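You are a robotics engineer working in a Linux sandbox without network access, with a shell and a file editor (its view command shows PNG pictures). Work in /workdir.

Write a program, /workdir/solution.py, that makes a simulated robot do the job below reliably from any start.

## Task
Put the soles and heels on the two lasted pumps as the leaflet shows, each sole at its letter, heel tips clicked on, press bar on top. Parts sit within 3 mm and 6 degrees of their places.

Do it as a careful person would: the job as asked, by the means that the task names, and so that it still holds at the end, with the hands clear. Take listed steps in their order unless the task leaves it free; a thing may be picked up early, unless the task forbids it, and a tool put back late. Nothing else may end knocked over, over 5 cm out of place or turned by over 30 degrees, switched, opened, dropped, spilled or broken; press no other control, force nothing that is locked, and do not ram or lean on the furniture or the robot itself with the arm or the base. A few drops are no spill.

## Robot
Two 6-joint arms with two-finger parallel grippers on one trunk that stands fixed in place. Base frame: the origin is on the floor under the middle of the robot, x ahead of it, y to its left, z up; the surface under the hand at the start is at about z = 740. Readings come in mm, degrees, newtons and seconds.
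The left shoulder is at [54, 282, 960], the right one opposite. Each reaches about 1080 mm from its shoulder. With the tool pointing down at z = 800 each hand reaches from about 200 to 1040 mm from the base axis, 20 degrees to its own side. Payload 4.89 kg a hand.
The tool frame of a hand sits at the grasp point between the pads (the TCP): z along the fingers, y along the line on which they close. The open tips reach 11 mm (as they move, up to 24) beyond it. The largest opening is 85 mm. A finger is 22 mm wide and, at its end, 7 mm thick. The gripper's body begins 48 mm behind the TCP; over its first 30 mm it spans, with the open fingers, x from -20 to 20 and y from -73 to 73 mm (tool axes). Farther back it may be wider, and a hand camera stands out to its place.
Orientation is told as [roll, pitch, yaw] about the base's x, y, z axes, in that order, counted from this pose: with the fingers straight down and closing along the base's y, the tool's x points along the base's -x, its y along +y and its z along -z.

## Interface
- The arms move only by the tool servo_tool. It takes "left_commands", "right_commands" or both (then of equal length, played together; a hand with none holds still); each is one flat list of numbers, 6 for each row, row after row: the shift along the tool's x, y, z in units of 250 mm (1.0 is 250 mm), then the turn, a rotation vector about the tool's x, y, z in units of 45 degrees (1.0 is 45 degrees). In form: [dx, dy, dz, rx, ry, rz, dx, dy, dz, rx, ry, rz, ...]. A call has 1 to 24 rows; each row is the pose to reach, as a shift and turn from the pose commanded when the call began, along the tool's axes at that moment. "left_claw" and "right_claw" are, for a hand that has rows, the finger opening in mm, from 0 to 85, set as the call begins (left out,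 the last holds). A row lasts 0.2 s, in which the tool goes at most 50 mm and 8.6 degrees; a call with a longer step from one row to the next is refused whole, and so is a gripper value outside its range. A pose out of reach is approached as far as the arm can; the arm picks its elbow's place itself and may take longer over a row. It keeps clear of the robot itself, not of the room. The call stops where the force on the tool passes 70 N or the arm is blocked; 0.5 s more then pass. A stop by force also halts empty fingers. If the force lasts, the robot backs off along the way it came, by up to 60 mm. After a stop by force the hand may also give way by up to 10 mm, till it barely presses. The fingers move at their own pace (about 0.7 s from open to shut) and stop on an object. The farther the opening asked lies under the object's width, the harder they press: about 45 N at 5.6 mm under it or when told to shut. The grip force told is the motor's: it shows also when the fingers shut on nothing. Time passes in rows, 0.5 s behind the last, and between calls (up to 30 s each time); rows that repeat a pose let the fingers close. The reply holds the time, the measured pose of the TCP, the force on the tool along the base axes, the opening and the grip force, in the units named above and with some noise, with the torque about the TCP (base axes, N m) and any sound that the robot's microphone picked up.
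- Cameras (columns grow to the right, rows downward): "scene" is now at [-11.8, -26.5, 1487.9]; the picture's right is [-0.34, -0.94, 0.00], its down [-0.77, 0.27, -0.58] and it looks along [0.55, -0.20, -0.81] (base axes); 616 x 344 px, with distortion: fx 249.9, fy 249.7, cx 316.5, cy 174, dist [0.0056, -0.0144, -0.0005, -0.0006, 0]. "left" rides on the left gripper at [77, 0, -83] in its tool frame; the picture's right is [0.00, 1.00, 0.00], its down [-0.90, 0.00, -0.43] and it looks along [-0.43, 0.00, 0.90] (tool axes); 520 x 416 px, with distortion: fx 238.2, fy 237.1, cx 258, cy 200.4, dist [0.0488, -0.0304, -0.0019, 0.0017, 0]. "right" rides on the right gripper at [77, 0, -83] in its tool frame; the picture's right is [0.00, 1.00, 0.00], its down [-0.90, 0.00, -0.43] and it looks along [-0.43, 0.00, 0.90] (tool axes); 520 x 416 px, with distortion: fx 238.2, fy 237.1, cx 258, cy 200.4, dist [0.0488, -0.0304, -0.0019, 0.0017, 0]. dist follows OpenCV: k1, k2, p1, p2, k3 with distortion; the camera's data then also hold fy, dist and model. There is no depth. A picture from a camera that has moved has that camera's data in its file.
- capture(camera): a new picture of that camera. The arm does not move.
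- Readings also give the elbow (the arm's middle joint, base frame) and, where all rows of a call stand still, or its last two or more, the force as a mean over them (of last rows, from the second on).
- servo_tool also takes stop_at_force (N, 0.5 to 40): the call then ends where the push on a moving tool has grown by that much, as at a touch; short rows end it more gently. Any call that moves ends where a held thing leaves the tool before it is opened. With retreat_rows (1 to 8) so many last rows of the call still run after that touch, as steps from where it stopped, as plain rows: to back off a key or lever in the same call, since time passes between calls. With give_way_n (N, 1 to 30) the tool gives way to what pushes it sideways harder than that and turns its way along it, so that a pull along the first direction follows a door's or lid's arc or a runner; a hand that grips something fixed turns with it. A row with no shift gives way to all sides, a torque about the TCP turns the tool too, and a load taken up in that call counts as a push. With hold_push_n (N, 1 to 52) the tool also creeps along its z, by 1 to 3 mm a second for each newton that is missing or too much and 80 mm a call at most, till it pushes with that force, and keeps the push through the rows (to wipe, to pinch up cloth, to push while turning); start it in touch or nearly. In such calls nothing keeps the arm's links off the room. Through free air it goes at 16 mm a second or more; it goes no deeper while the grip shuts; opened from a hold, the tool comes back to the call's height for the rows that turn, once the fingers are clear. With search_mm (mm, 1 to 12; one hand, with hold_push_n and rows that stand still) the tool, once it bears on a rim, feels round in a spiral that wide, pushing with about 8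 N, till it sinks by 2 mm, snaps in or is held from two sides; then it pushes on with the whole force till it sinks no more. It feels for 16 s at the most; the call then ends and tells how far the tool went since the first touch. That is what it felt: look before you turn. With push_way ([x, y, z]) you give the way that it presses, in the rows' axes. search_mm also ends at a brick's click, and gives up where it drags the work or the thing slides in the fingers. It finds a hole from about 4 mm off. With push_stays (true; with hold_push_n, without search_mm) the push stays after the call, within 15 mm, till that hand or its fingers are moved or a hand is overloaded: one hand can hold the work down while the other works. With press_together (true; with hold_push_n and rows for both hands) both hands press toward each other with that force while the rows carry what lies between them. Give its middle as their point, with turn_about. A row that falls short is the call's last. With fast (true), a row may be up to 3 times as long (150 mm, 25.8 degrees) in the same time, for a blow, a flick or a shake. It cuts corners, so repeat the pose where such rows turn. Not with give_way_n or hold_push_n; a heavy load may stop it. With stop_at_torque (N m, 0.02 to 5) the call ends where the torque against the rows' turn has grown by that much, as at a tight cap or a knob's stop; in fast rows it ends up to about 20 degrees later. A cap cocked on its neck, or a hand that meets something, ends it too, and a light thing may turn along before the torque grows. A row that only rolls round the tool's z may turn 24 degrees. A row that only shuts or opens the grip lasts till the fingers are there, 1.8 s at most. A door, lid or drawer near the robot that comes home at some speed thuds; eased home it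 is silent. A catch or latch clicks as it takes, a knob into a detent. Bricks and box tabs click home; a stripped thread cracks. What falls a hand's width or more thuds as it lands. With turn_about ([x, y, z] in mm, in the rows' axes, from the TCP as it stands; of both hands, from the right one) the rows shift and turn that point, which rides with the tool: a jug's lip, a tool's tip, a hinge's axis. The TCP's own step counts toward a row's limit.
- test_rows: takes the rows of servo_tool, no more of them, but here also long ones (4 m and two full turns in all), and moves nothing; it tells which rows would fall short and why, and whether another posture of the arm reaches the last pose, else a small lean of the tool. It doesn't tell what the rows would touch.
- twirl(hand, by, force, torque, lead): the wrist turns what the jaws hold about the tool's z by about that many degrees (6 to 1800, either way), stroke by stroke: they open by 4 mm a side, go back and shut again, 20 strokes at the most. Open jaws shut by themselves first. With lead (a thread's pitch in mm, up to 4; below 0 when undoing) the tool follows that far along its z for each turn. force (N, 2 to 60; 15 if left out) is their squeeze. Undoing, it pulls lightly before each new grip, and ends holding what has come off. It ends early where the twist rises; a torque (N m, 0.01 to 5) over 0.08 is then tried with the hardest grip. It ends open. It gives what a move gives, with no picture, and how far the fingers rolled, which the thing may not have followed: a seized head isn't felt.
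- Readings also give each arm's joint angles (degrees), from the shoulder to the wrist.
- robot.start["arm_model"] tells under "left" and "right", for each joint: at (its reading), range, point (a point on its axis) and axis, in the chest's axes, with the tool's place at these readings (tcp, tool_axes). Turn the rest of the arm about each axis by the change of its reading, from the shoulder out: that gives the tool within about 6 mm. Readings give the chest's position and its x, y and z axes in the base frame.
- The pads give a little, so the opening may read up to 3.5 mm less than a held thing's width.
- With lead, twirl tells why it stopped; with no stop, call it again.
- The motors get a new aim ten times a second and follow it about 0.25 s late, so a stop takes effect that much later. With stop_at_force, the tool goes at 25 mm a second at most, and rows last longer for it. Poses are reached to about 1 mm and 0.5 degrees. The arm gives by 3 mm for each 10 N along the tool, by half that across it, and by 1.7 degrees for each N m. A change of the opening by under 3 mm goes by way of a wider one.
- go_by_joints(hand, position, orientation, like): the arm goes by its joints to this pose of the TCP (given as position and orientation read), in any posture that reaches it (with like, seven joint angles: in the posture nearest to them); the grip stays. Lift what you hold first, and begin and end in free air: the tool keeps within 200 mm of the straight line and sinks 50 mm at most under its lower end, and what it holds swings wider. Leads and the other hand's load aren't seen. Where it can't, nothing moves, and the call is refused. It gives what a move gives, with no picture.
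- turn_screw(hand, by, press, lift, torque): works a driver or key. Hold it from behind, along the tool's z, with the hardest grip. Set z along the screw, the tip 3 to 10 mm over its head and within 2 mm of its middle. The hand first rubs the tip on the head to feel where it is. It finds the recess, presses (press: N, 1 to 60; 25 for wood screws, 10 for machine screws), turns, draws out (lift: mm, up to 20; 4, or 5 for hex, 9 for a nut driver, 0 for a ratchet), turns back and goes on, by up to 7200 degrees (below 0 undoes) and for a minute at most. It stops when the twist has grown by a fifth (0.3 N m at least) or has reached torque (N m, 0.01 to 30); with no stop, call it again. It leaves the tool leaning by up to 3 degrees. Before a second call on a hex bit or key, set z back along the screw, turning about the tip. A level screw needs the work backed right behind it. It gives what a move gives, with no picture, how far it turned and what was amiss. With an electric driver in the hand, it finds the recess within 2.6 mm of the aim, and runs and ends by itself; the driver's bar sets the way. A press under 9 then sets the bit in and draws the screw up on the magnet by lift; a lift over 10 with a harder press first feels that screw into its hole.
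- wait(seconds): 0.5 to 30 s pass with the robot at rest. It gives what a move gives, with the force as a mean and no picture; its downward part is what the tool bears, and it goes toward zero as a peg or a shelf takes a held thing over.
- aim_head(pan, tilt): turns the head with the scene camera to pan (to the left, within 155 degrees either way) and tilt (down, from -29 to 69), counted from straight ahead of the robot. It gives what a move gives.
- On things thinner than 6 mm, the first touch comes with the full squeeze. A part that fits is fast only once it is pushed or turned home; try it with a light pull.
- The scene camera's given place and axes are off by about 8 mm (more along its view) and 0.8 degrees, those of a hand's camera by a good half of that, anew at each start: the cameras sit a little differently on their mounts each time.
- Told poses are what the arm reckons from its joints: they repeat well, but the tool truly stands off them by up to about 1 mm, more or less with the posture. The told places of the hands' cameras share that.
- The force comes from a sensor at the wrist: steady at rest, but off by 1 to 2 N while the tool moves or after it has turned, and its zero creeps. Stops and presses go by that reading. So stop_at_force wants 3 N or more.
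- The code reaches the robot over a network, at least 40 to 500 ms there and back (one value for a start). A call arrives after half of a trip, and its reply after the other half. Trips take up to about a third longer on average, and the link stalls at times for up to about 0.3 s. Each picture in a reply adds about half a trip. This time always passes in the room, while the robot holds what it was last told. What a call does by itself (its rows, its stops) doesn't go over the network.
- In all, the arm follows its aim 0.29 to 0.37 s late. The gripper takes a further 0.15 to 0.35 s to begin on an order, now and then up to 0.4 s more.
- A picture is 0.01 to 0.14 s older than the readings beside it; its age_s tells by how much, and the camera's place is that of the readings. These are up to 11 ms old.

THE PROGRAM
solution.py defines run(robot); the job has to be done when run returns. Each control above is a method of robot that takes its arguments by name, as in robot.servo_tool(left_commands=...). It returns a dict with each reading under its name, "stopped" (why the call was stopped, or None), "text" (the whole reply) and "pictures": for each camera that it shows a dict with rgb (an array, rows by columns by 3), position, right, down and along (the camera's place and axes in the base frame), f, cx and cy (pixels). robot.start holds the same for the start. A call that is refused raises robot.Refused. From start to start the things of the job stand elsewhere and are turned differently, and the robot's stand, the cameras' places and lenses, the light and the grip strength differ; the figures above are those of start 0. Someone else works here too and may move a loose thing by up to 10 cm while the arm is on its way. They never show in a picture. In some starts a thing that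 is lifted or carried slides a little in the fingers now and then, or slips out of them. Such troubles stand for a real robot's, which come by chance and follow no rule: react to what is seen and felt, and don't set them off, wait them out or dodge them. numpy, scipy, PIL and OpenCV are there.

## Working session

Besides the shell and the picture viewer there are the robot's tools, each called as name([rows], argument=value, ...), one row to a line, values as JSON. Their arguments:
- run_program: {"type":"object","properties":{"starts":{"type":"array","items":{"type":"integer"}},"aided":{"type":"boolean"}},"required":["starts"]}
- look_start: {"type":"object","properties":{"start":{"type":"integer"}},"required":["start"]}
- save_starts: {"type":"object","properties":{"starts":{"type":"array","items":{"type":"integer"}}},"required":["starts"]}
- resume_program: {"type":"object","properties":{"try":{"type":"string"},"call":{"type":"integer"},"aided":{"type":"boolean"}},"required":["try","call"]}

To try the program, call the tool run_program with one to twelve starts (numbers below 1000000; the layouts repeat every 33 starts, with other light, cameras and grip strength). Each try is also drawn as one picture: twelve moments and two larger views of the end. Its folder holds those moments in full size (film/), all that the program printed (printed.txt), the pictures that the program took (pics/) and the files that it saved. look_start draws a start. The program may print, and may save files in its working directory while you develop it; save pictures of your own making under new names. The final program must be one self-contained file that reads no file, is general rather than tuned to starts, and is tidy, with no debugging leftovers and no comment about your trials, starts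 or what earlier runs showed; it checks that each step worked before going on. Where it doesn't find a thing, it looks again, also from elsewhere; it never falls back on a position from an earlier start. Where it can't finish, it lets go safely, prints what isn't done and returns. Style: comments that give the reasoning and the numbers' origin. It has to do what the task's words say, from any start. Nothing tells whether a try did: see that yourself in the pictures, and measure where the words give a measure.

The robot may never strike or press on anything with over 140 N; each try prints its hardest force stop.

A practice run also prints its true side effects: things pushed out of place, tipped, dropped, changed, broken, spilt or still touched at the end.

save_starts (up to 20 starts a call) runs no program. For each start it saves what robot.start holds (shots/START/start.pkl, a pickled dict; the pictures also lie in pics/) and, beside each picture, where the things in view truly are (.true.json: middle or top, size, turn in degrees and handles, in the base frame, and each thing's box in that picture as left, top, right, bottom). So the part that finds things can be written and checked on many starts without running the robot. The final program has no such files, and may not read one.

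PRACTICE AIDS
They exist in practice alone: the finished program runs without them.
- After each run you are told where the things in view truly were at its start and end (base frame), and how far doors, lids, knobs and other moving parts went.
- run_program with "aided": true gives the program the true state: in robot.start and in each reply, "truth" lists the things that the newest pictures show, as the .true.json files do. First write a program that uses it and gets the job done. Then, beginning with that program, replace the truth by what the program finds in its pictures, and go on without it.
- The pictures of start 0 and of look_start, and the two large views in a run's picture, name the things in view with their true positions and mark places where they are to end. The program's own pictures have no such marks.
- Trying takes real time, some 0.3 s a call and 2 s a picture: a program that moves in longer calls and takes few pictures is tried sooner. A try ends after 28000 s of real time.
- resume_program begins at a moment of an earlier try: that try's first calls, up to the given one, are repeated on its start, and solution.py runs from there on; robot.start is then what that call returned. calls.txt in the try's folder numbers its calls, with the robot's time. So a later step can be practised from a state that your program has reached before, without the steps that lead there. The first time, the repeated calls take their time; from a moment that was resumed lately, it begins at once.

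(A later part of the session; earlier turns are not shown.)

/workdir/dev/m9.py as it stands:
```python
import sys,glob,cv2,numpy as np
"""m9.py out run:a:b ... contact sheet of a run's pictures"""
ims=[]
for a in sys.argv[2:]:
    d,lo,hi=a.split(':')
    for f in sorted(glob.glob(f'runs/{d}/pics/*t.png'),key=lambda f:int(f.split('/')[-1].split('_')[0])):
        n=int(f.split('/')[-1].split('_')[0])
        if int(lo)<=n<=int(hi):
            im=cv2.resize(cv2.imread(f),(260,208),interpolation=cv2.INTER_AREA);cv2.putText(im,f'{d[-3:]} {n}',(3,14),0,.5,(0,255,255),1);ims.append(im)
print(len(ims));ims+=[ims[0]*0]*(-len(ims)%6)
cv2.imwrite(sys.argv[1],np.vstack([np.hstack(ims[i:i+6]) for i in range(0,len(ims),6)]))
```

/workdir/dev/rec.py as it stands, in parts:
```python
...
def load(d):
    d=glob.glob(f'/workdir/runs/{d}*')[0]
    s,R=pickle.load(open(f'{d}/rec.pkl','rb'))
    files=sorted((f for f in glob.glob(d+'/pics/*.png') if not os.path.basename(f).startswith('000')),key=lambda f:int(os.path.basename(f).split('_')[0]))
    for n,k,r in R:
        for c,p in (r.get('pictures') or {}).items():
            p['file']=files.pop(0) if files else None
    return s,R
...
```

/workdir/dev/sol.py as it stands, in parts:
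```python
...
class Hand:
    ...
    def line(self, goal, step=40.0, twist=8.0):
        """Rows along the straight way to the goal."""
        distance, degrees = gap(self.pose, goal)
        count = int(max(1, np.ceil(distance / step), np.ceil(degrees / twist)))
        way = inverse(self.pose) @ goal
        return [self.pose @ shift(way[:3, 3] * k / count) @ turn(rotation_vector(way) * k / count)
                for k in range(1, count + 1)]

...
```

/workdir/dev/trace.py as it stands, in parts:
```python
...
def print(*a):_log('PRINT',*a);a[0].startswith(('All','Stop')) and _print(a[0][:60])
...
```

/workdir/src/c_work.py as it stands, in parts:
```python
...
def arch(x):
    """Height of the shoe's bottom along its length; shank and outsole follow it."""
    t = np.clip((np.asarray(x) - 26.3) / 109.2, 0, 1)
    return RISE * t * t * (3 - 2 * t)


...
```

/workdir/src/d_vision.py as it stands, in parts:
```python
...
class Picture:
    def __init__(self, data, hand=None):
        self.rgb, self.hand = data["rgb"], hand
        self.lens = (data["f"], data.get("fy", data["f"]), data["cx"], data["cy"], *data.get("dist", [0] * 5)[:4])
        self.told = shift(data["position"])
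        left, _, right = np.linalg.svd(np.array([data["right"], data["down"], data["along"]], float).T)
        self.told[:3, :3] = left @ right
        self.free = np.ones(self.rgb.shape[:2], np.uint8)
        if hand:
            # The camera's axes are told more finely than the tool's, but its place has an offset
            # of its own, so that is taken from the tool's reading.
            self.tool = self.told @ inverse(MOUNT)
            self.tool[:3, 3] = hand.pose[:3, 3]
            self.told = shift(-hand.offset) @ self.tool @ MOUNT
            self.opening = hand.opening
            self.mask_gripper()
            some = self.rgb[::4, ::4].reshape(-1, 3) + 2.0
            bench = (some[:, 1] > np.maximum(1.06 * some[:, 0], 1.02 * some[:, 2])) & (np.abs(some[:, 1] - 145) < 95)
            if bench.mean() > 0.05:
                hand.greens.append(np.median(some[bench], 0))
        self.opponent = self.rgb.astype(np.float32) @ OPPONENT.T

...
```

View /workdir/runs/051_start416/film.png

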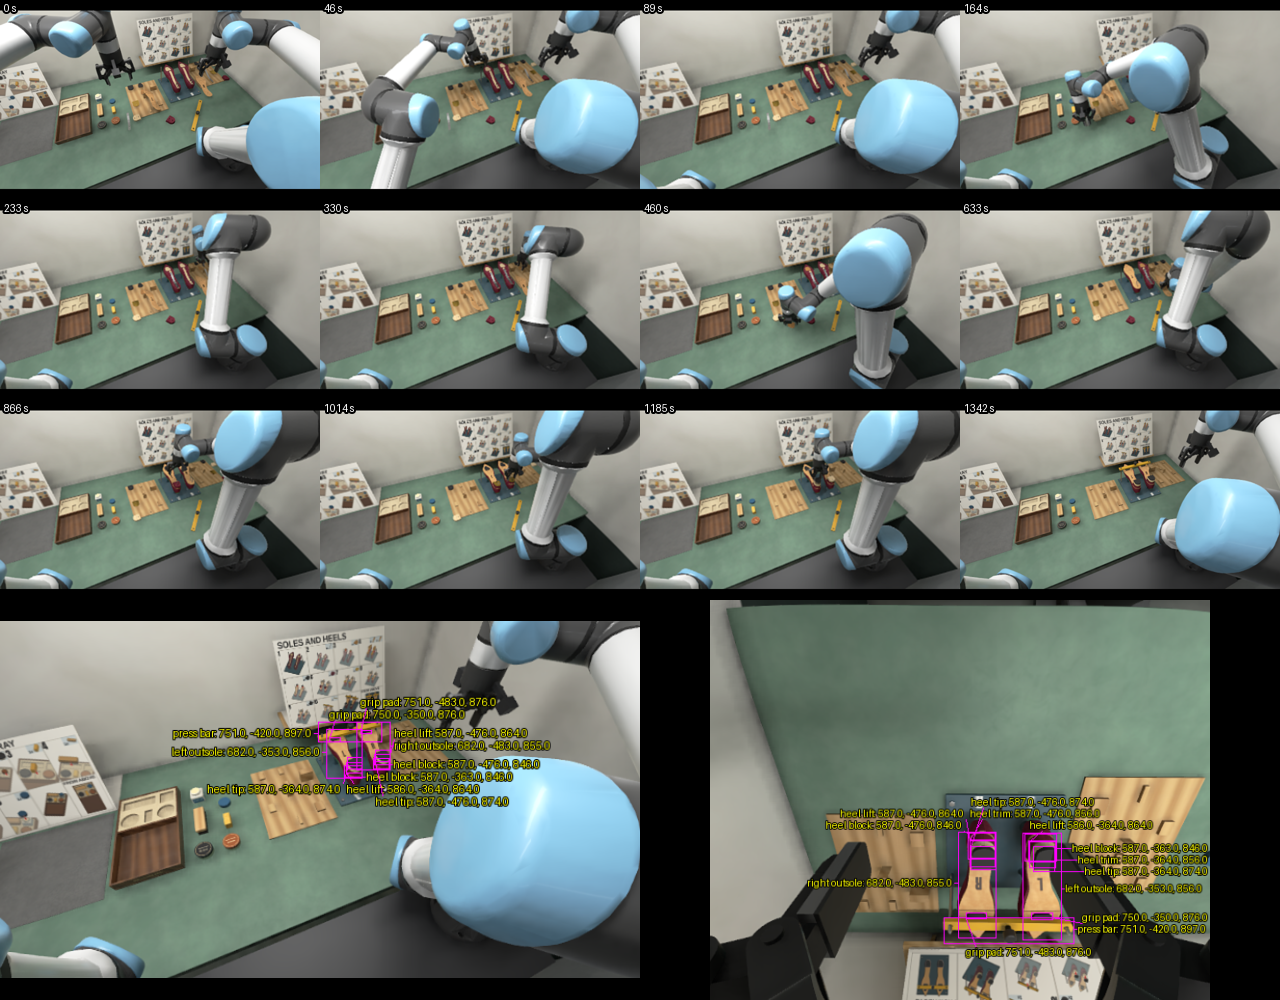

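View /workdir/dev/a.png

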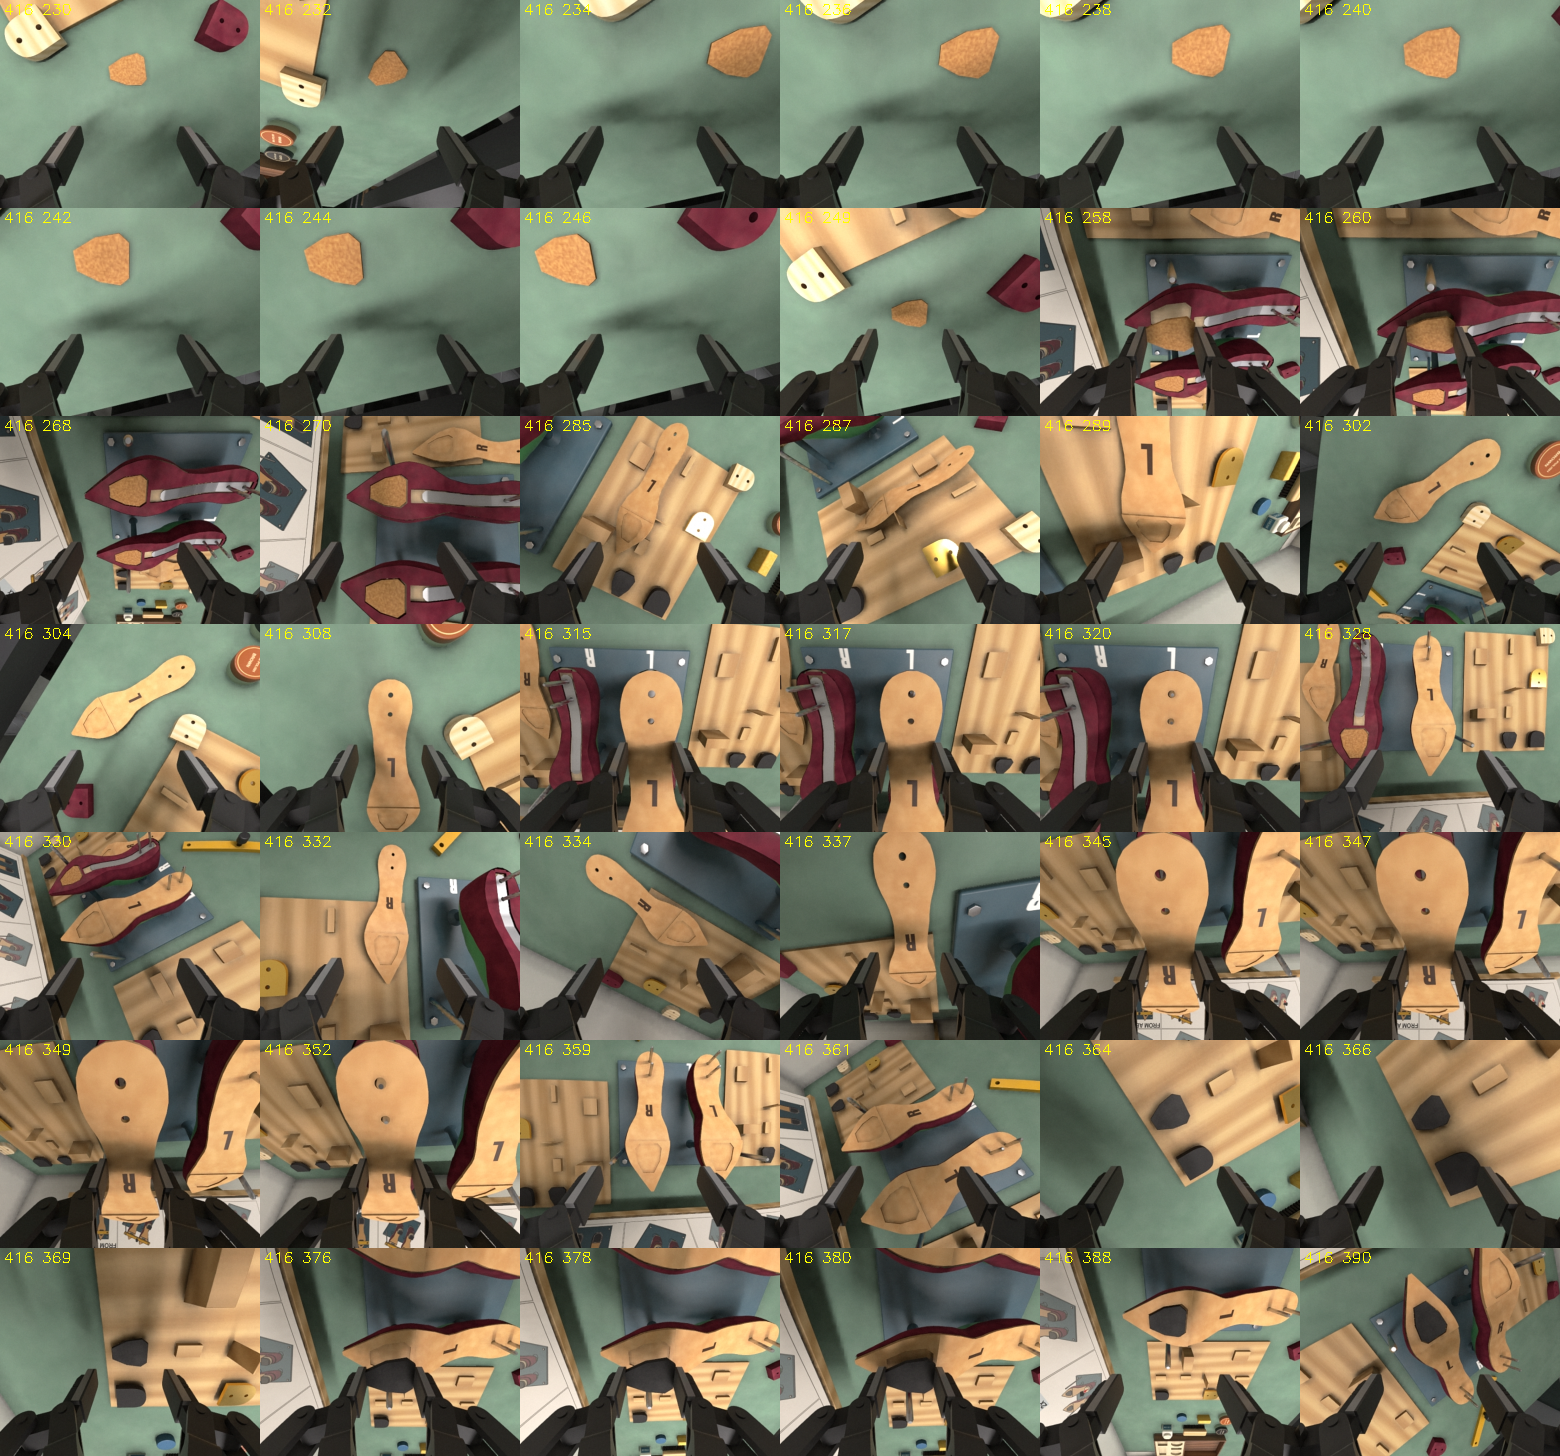

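```bash
cd /workdir; cat > dev/f4.py <<'E'
"""toe plan views over time"""
import sys,glob,json,cv2,numpy as np
sys.path.insert(0,'dev');import sol as S
d,J,side,lo=sys.argv[1],float(sys.argv[2]),int(sys.argv[3]),int(sys.argv[4])
K=1.5
xs=np.arange(-35,235,1/K);ys=np.arange(-45,45,1/K)
X,Y=np.meshgrid(xs,ys[::-1])
def proj(c,P):
    v=P-np.array(c['position']);R=np.array([c['right'],c['down'],c['along']]);q=v@R.T
    z=np.maximum(q[...,2],1);a,b=q[...,0]/z,q[...,1]/z;k1,k2,p1,p2,k3=c['dist'];r=np.minimum(a*a+b*b,2.5);g=1+k1*r+k2*r*r
    fx=c.get('f',c.get('fx'))
    return c['cx']+fx*(a*g+2*p1*a*b+p2*(r+2*a*a)),c['cy']+c['fy']*(b*g+p1*(r+2*b*b)+2*p2*a*b),q[...,2]
o=np.array([587,J+side*56,840.]);ims=[]
for f in sorted(glob.glob(f'runs/{d}/pics/*t.json')):
    n=int(f.split('/')[-1].split('_')[0])
    if n<lo: continue
    c=json.load(open(f));u,v,z=proj(c,o+np.array([[163,side*6.3,36]]))
    if z.max()>330 or z.min()<40 or u.min()<5 or u.max()>515 or v.min()<5 or v.max()>380:continue
    im=cv2.imread(f[:-4]+'png');u,v,z=proj(c,o+np.stack([X,Y,S.arch(X)],-1))
    t=cv2.remap(im,np.float32(u),np.float32(v),cv2.INTER_CUBIC)
    r=int((45-side*6.3)*K);cv2.line(t,(int(160*K),r),(t.shape[1],r),(255,255,0),1)
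    cv2.putText(t,f"#{n}",(3,14),0,.5,(0,255,0),1);ims.append(t)
print(len(ims));ims+=[ims[0]*0]*(-len(ims)%4)
cv2.imwrite('dev/a.png',np.vstack([np.hstack(ims[i:i+4]) for i in range(0,len(ims),4)]))
E
python dev/f4.py 051_start416 -420 1 325; python dev/m9.py dev/b.png 051_start416:555:680; cat src/k_job.py
```

```text
46
33
# ------------------------------------------------------------------------------------------------
# The job
# ------------------------------------------------------------------------------------------------

class Cobbler(Handler):
    def clicked(self):
        """Whether the last that was heard of a tip is the snap as it latches, not the pop as it comes loose."""
        heard = " ".join(self.events)
        return max(heard.rfind("snap"), heard.rfind("click")) > heard.rfind("pop")

    def line_up(self, grip, step, height):
        """Hold the part over its place, as it now sits in the fingers."""
        for _ in range(3):
            grip.hand.play(grip.hand.line(grip.over(height), 20) + [grip.over(height)])
            if not self.sight(grip):
                return
            if self.check_place(grip, step) > 15:
                raise Setback("the %s has slid too far in the fingers" % grip.kind.name)

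    def lower(self, grip, step):
        """Bring the part down over its pins or into its pocket. Says whether it got there."""
        hand = grip.hand

        def sink(height, force, stride, guided=True):
            goal = shift((height - grip.height()) * UP) @ hand.pose if guided else grip.over(height)
            hand.feel(goal, force, stride)
            nearly = grip.drop + (2.5 if step.kind is TIP else 4.5)
            return grip.height() < max(height + 1.2, nearly) or self.clicked() or self.lost(grip)

        hand.play(hand.line(grip.over(max(step.entry, grip.drop) + 4), 4))
        if not step.pinned:
            return sink(grip.drop - 1, 5, 1, False)
        entered = sink(max(step.entry - 8, -2), 6, 1.2, False)
        if entered and step.entry > 12 and not self.lost(grip):
            if self.sight(grip):  # a thin part that misses the pins just tips in the fingers
                return False
            entered = sink(grip.drop + 3, 8, 2.5) and sink(grip.drop - 3, 5, 1.2)
        if not entered:
            hand.push(7, search_mm=3)
        return entered or sink(grip.drop - 3, 6, 1.5)

    def thread_on(self, grip, step):
        hand = grip.hand
        self.line_up(grip, step, step.clear)
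        for _ in range(3):
            self.line_up(grip, step, max(step.entry, grip.drop) + 10)
            if self.lower(grip, step):
                return
            hand.rise(step.entry + 12 - grip.height(), 5)
        raise Setback("the %s doesn't go on" % step.kind.name)

    def put_on(self, grip, step):
        hand = grip.hand
        try:
            self.move(hand, grip.over(step.clear))
            self.thread_on(grip, step)
        except Setback:
            if gap(hand.pose, grip.over(grip.height()))[0] > 25:
                raise
            if not self.lost(grip):  # what slips out over its place may well have fallen into it
                hand.rise(max(step.clear - grip.height(), 0), 5)
                raise
        if step.kind is TIP and not self.clicked() and not self.lost(grip):
            hand.push(14)  # it would slide in the fingers at a little over 20 N
        self.let_go(grip)
        step.goal, step.thing = grip.goal, Thing(step.kind, grip.goal)
        step.thing.fitted, step.thing.on_back = True, False
        self.things.append(step.thing)

    def reach_down(self, step, site, opening, depth):
        """Bring the fingertips down to a site on the work. Gives their pose there, and whether they touched."""
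        hand = self.right
        poses = np.array([step.goal @ site @ shift(UP * finger_reach(opening)) @ DOWN @ turn([0, 0, flip])
                          for flip in (0, 180)])
        room = np.minimum(np.minimum(self.link_room(hand, poses), self.room(poses, body_points(opening))), 10)
        pose = poses[np.argmax(room - 0.001 * np.abs(hand.posture(poses)[1] - hand.posture(hand.pose)[1]))]
        self.use(hand)
        self.move(hand, shift(step.clear * UP) @ pose, opening)
        return pose, hand.feel(shift(7 * UP) @ pose, 6, 4) or hand.feel(shift(-depth * UP) @ pose, 5)

    def touch(self, step, site, opening, force=5):
        """Set the fingertips on a site with this force, and lift them. Gives how high over the site they rested."""
        pose, _ = self.reach_down(step, site, opening, 2)
        self.right.push(force)
        height = (self.right.pose - pose)[2, 3]
        self.right.rise(step.clear)
        return height

    def gauge(self, step):
        """How much too high a part stands over the rim of its recess.

        Pictures can't tell: the gap round a part is as dark as the part. Touching the rim as well
        as the part takes out the arm's error.
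        """
        frame, _, thickness = across(step.kind, 105 if step.kind is SHANK else 0)
        beside = np.array([0, 23 * step.side, 0] if step.kind is SHANK else [40, 0, 0])
        astray = (inverse(step.goal @ frame) @ step.thing.pose @ frame)[:3, 3] @ unit(beside)
        beside = beside + max(astray, 0) * unit(beside)  # or the fingers would meet the part, not the rim
        rim = self.touch(step, frame @ shift(beside + step.recess * UP), 0)
        return self.touch(step, frame @ shift(0, 0, max(thickness, step.recess)), 0) - rim

    def square_up(self, step):
        """Centre a part: at each site, one finger and then the other pushes it as far as its place."""
        kind, hand = step.kind, self.right
        sites = ([across(kind, 105 if kind is SHANK else 140)] if step.pinned
                 else [across(kind, 24), across(kind, -10), lengthwise(kind)])
        for frame, width, thickness in sites:
            # The fingers come down beside the part, both as it was seen and as it should lie.
            local = apply(inverse(step.goal @ frame) @ step.thing.pose, kind.skin)
            sides = np.r_[local[np.abs(local[:, 0]) < 13, 1], -width / 2, width / 2]
            aside, opening = (sides.min() + sides.max()) / 2, min(np.ptp(sides) + 10, 85)
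            height = 0.3 * thickness
            if step.recess:  # it rests on the rim, so they must pass just over that
                height += step.recess + min(self.touch(step, frame @ shift(0, aside, step.recess), opening), 2)
            pose, blocked = self.reach_down(step, frame @ shift(0, aside, height), opening, 0)
            play = (hand.opening - width) / 2
            for offset in () if blocked else (play, -play, 0):
                goal = shift((offset - aside) * (step.goal @ frame)[:3, 1]) @ pose
                hand.feel(goal, 8, way=(goal - hand.pose)[:3, 3])
            hand.rise(step.clear)

    def press(self, step, force):
        """Press a part down, the fingertips on both sides of its pins. Gives how much too high it stays."""
        top = shift(UP * step.kind.slabs[-1].top(np.zeros(1)))
        return self.touch(step, top, 0 if step.kind in (BAR, TIP) else 14, force)

    def inspect(self, step):
        """Measure the part. Gives how far it is off: in height, in degrees, and sideways at its ends."""
        kind, new = step.kind, self.look_closely(self.right, step.thing)
        self.things.remove(step.thing)
        step.thing = new
        if new is None:
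            self.look_around(apply(step.goal, kind.centre))
            raise Setback("the %s is not at its place" % kind.name)
        new.fitted = True
        self.things.append(new)
        off = inverse(step.goal) @ new.pose
        aside = np.linalg.norm((apply(off, kind.skin) - kind.skin)[:, :2], axis=1).max()
        return (apply(off, kind.centre) - kind.centre)[2], gap(off, np.eye(4))[1], aside

    @staticmethod
    def nearly_on(step, thing):
        """Whether pushing and pressing can bring the part home from where it is."""
        aside = np.linalg.norm((thing.centre - apply(step.goal, step.kind.centre))[:2])
        return aside < (7 if step.pinned else 16) and gap(thing.pose, step.goal)[1] < (15 if step.pinned else 35)

    def settle(self, step):
        """See that the part sits right, and help it if it doesn't."""
        for round_ in range(6 if step.recess else 3):
            height, degrees, aside = self.inspect(step)
            if not self.nearly_on(step, step.thing):
                break
            if step.recess:
                # On the rim, its middle is too high by half the recess or more.
                if (aside < 4.5 or round_ > 1) and -2.2 < self.gauge(step) < 0.7:
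                    return
                self.square_up(step)
            elif step.kind in SOLES.values() and aside > 2.5 and round_ < 2:
                self.square_up(step)
            elif step.kind is TIP:  # even after a click: opening fingers draw back, and may pull it loose
                proud = self.press(step, 25 + 10 * round_)
                if self.clicked() or round_ and proud < 2:
                    return
            elif (height < 1.7 and degrees < 3.5 or self.press(step, 12) < 2) and aside < 5:
                return
        step.thing.fitted, step.thing = False, None
        raise Setback("it doesn't sit right, and has to come off again")

    def uncover(self):
        """Move aside an outsole that has room under it for a part, and look there."""
        raised = [sole for kind in SOLES.values() for sole in self.loose(kind) if sole.centre[2] > BENCH + 10]
        if raised:
            sole = max(raised, key=lambda sole: sole.centre[2])
            self.take(sole, None)
            self.free_hands()
            self.look_around(sole.centre)

    def locate(self, step):
        """The loose part for this step. Of twins, the one that lies more to the shoe's side."""
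        on_jig = functools.partial(self.look_around, apply(self.jig_pose, self.jig.centre))
        for search in () if self.loose(step.kind) else (self.survey, on_jig, self.uncover, self.uncover):
            search()
            if any(thing.merit > SURE for thing in self.loose(step.kind)):
                break
        if not self.loose(step.kind):
            raise Setback("no %s is to be seen" % step.kind.name)
        return max(self.loose(step.kind),
                   key=lambda thing: (thing.merit > SURE, self.on_shoes(thing), step.side * thing.centre[1]))

    def fetch(self, step):
        try:
            return self.take(self.locate(step), step)
        except Setback:
            for thing in self.loose(step.kind):  # what won't come off again is given another chance
                if step.goal is not None and self.on_shoes(thing) and self.nearly_on(step, thing):
                    step.thing, thing.fitted = thing, True
            raise

    def follow_sole(self, step):
        """A pad's pocket is in the outsole, which has some play on the pins."""
        sole = next(thing for thing in self.things if thing.kind is SOLES[step.side])
        lying = inverse(self.jig_pose) @ sole.pose
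        pocket = apply(lying, np.r_[POCKET * [1, step.side], RISE + LEATHER])
        step.places = [flat([*pocket[:2], RISE + LEATHER], heading_of(lying))]

    def do(self, step):
        if step.kind is PAD:
            self.follow_sole(step)
        for _ in range(16):
            try:
                self.free_hands()
                if not step.thing:
                    grip = self.fetch(step)
                    if grip.goal is None:
                        step.moves += 1
                        continue
                    self.put_on(grip, step)
                self.settle(step)
                return
            except Setback as trouble:
                print("%s: %s" % (step.name, trouble))
        raise Setback("no success with the " + step.name)

    def withdraw(self):
        """Leave the hands empty and clear of the work."""
        for hand in self.hands:
            with contextlib.suppress(Setback):
                self.free_hands()
            if hand.grip:  # there is no way to a free spot, so set it down where it is
                hand.feel(shift((BENCH - hand.pose[2, 3]) * UP) @ hand.pose, 5, 4)
                self.let_go(hand.grip)
            with contextlib.suppress(Setback):
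                self.move(hand, self.rest_pose(hand), 85)


def run(robot):
    cobbler, steps = Cobbler(robot), leaflet()
    try:
        cobbler.find_jig()
        cobbler.survey()
        while steps:
            cobbler.do(steps[0])
            del steps[0]
    except Setback as trouble:  # later parts would cover the fault, so the work ends here
        print("Stopped: %s. Not done: %s." % (trouble, ", ".join(step.name for step in steps)))
    else:
        print("All parts are on.")
    if cobbler.jig_pose is not None:
        cobbler.withdraw()
```

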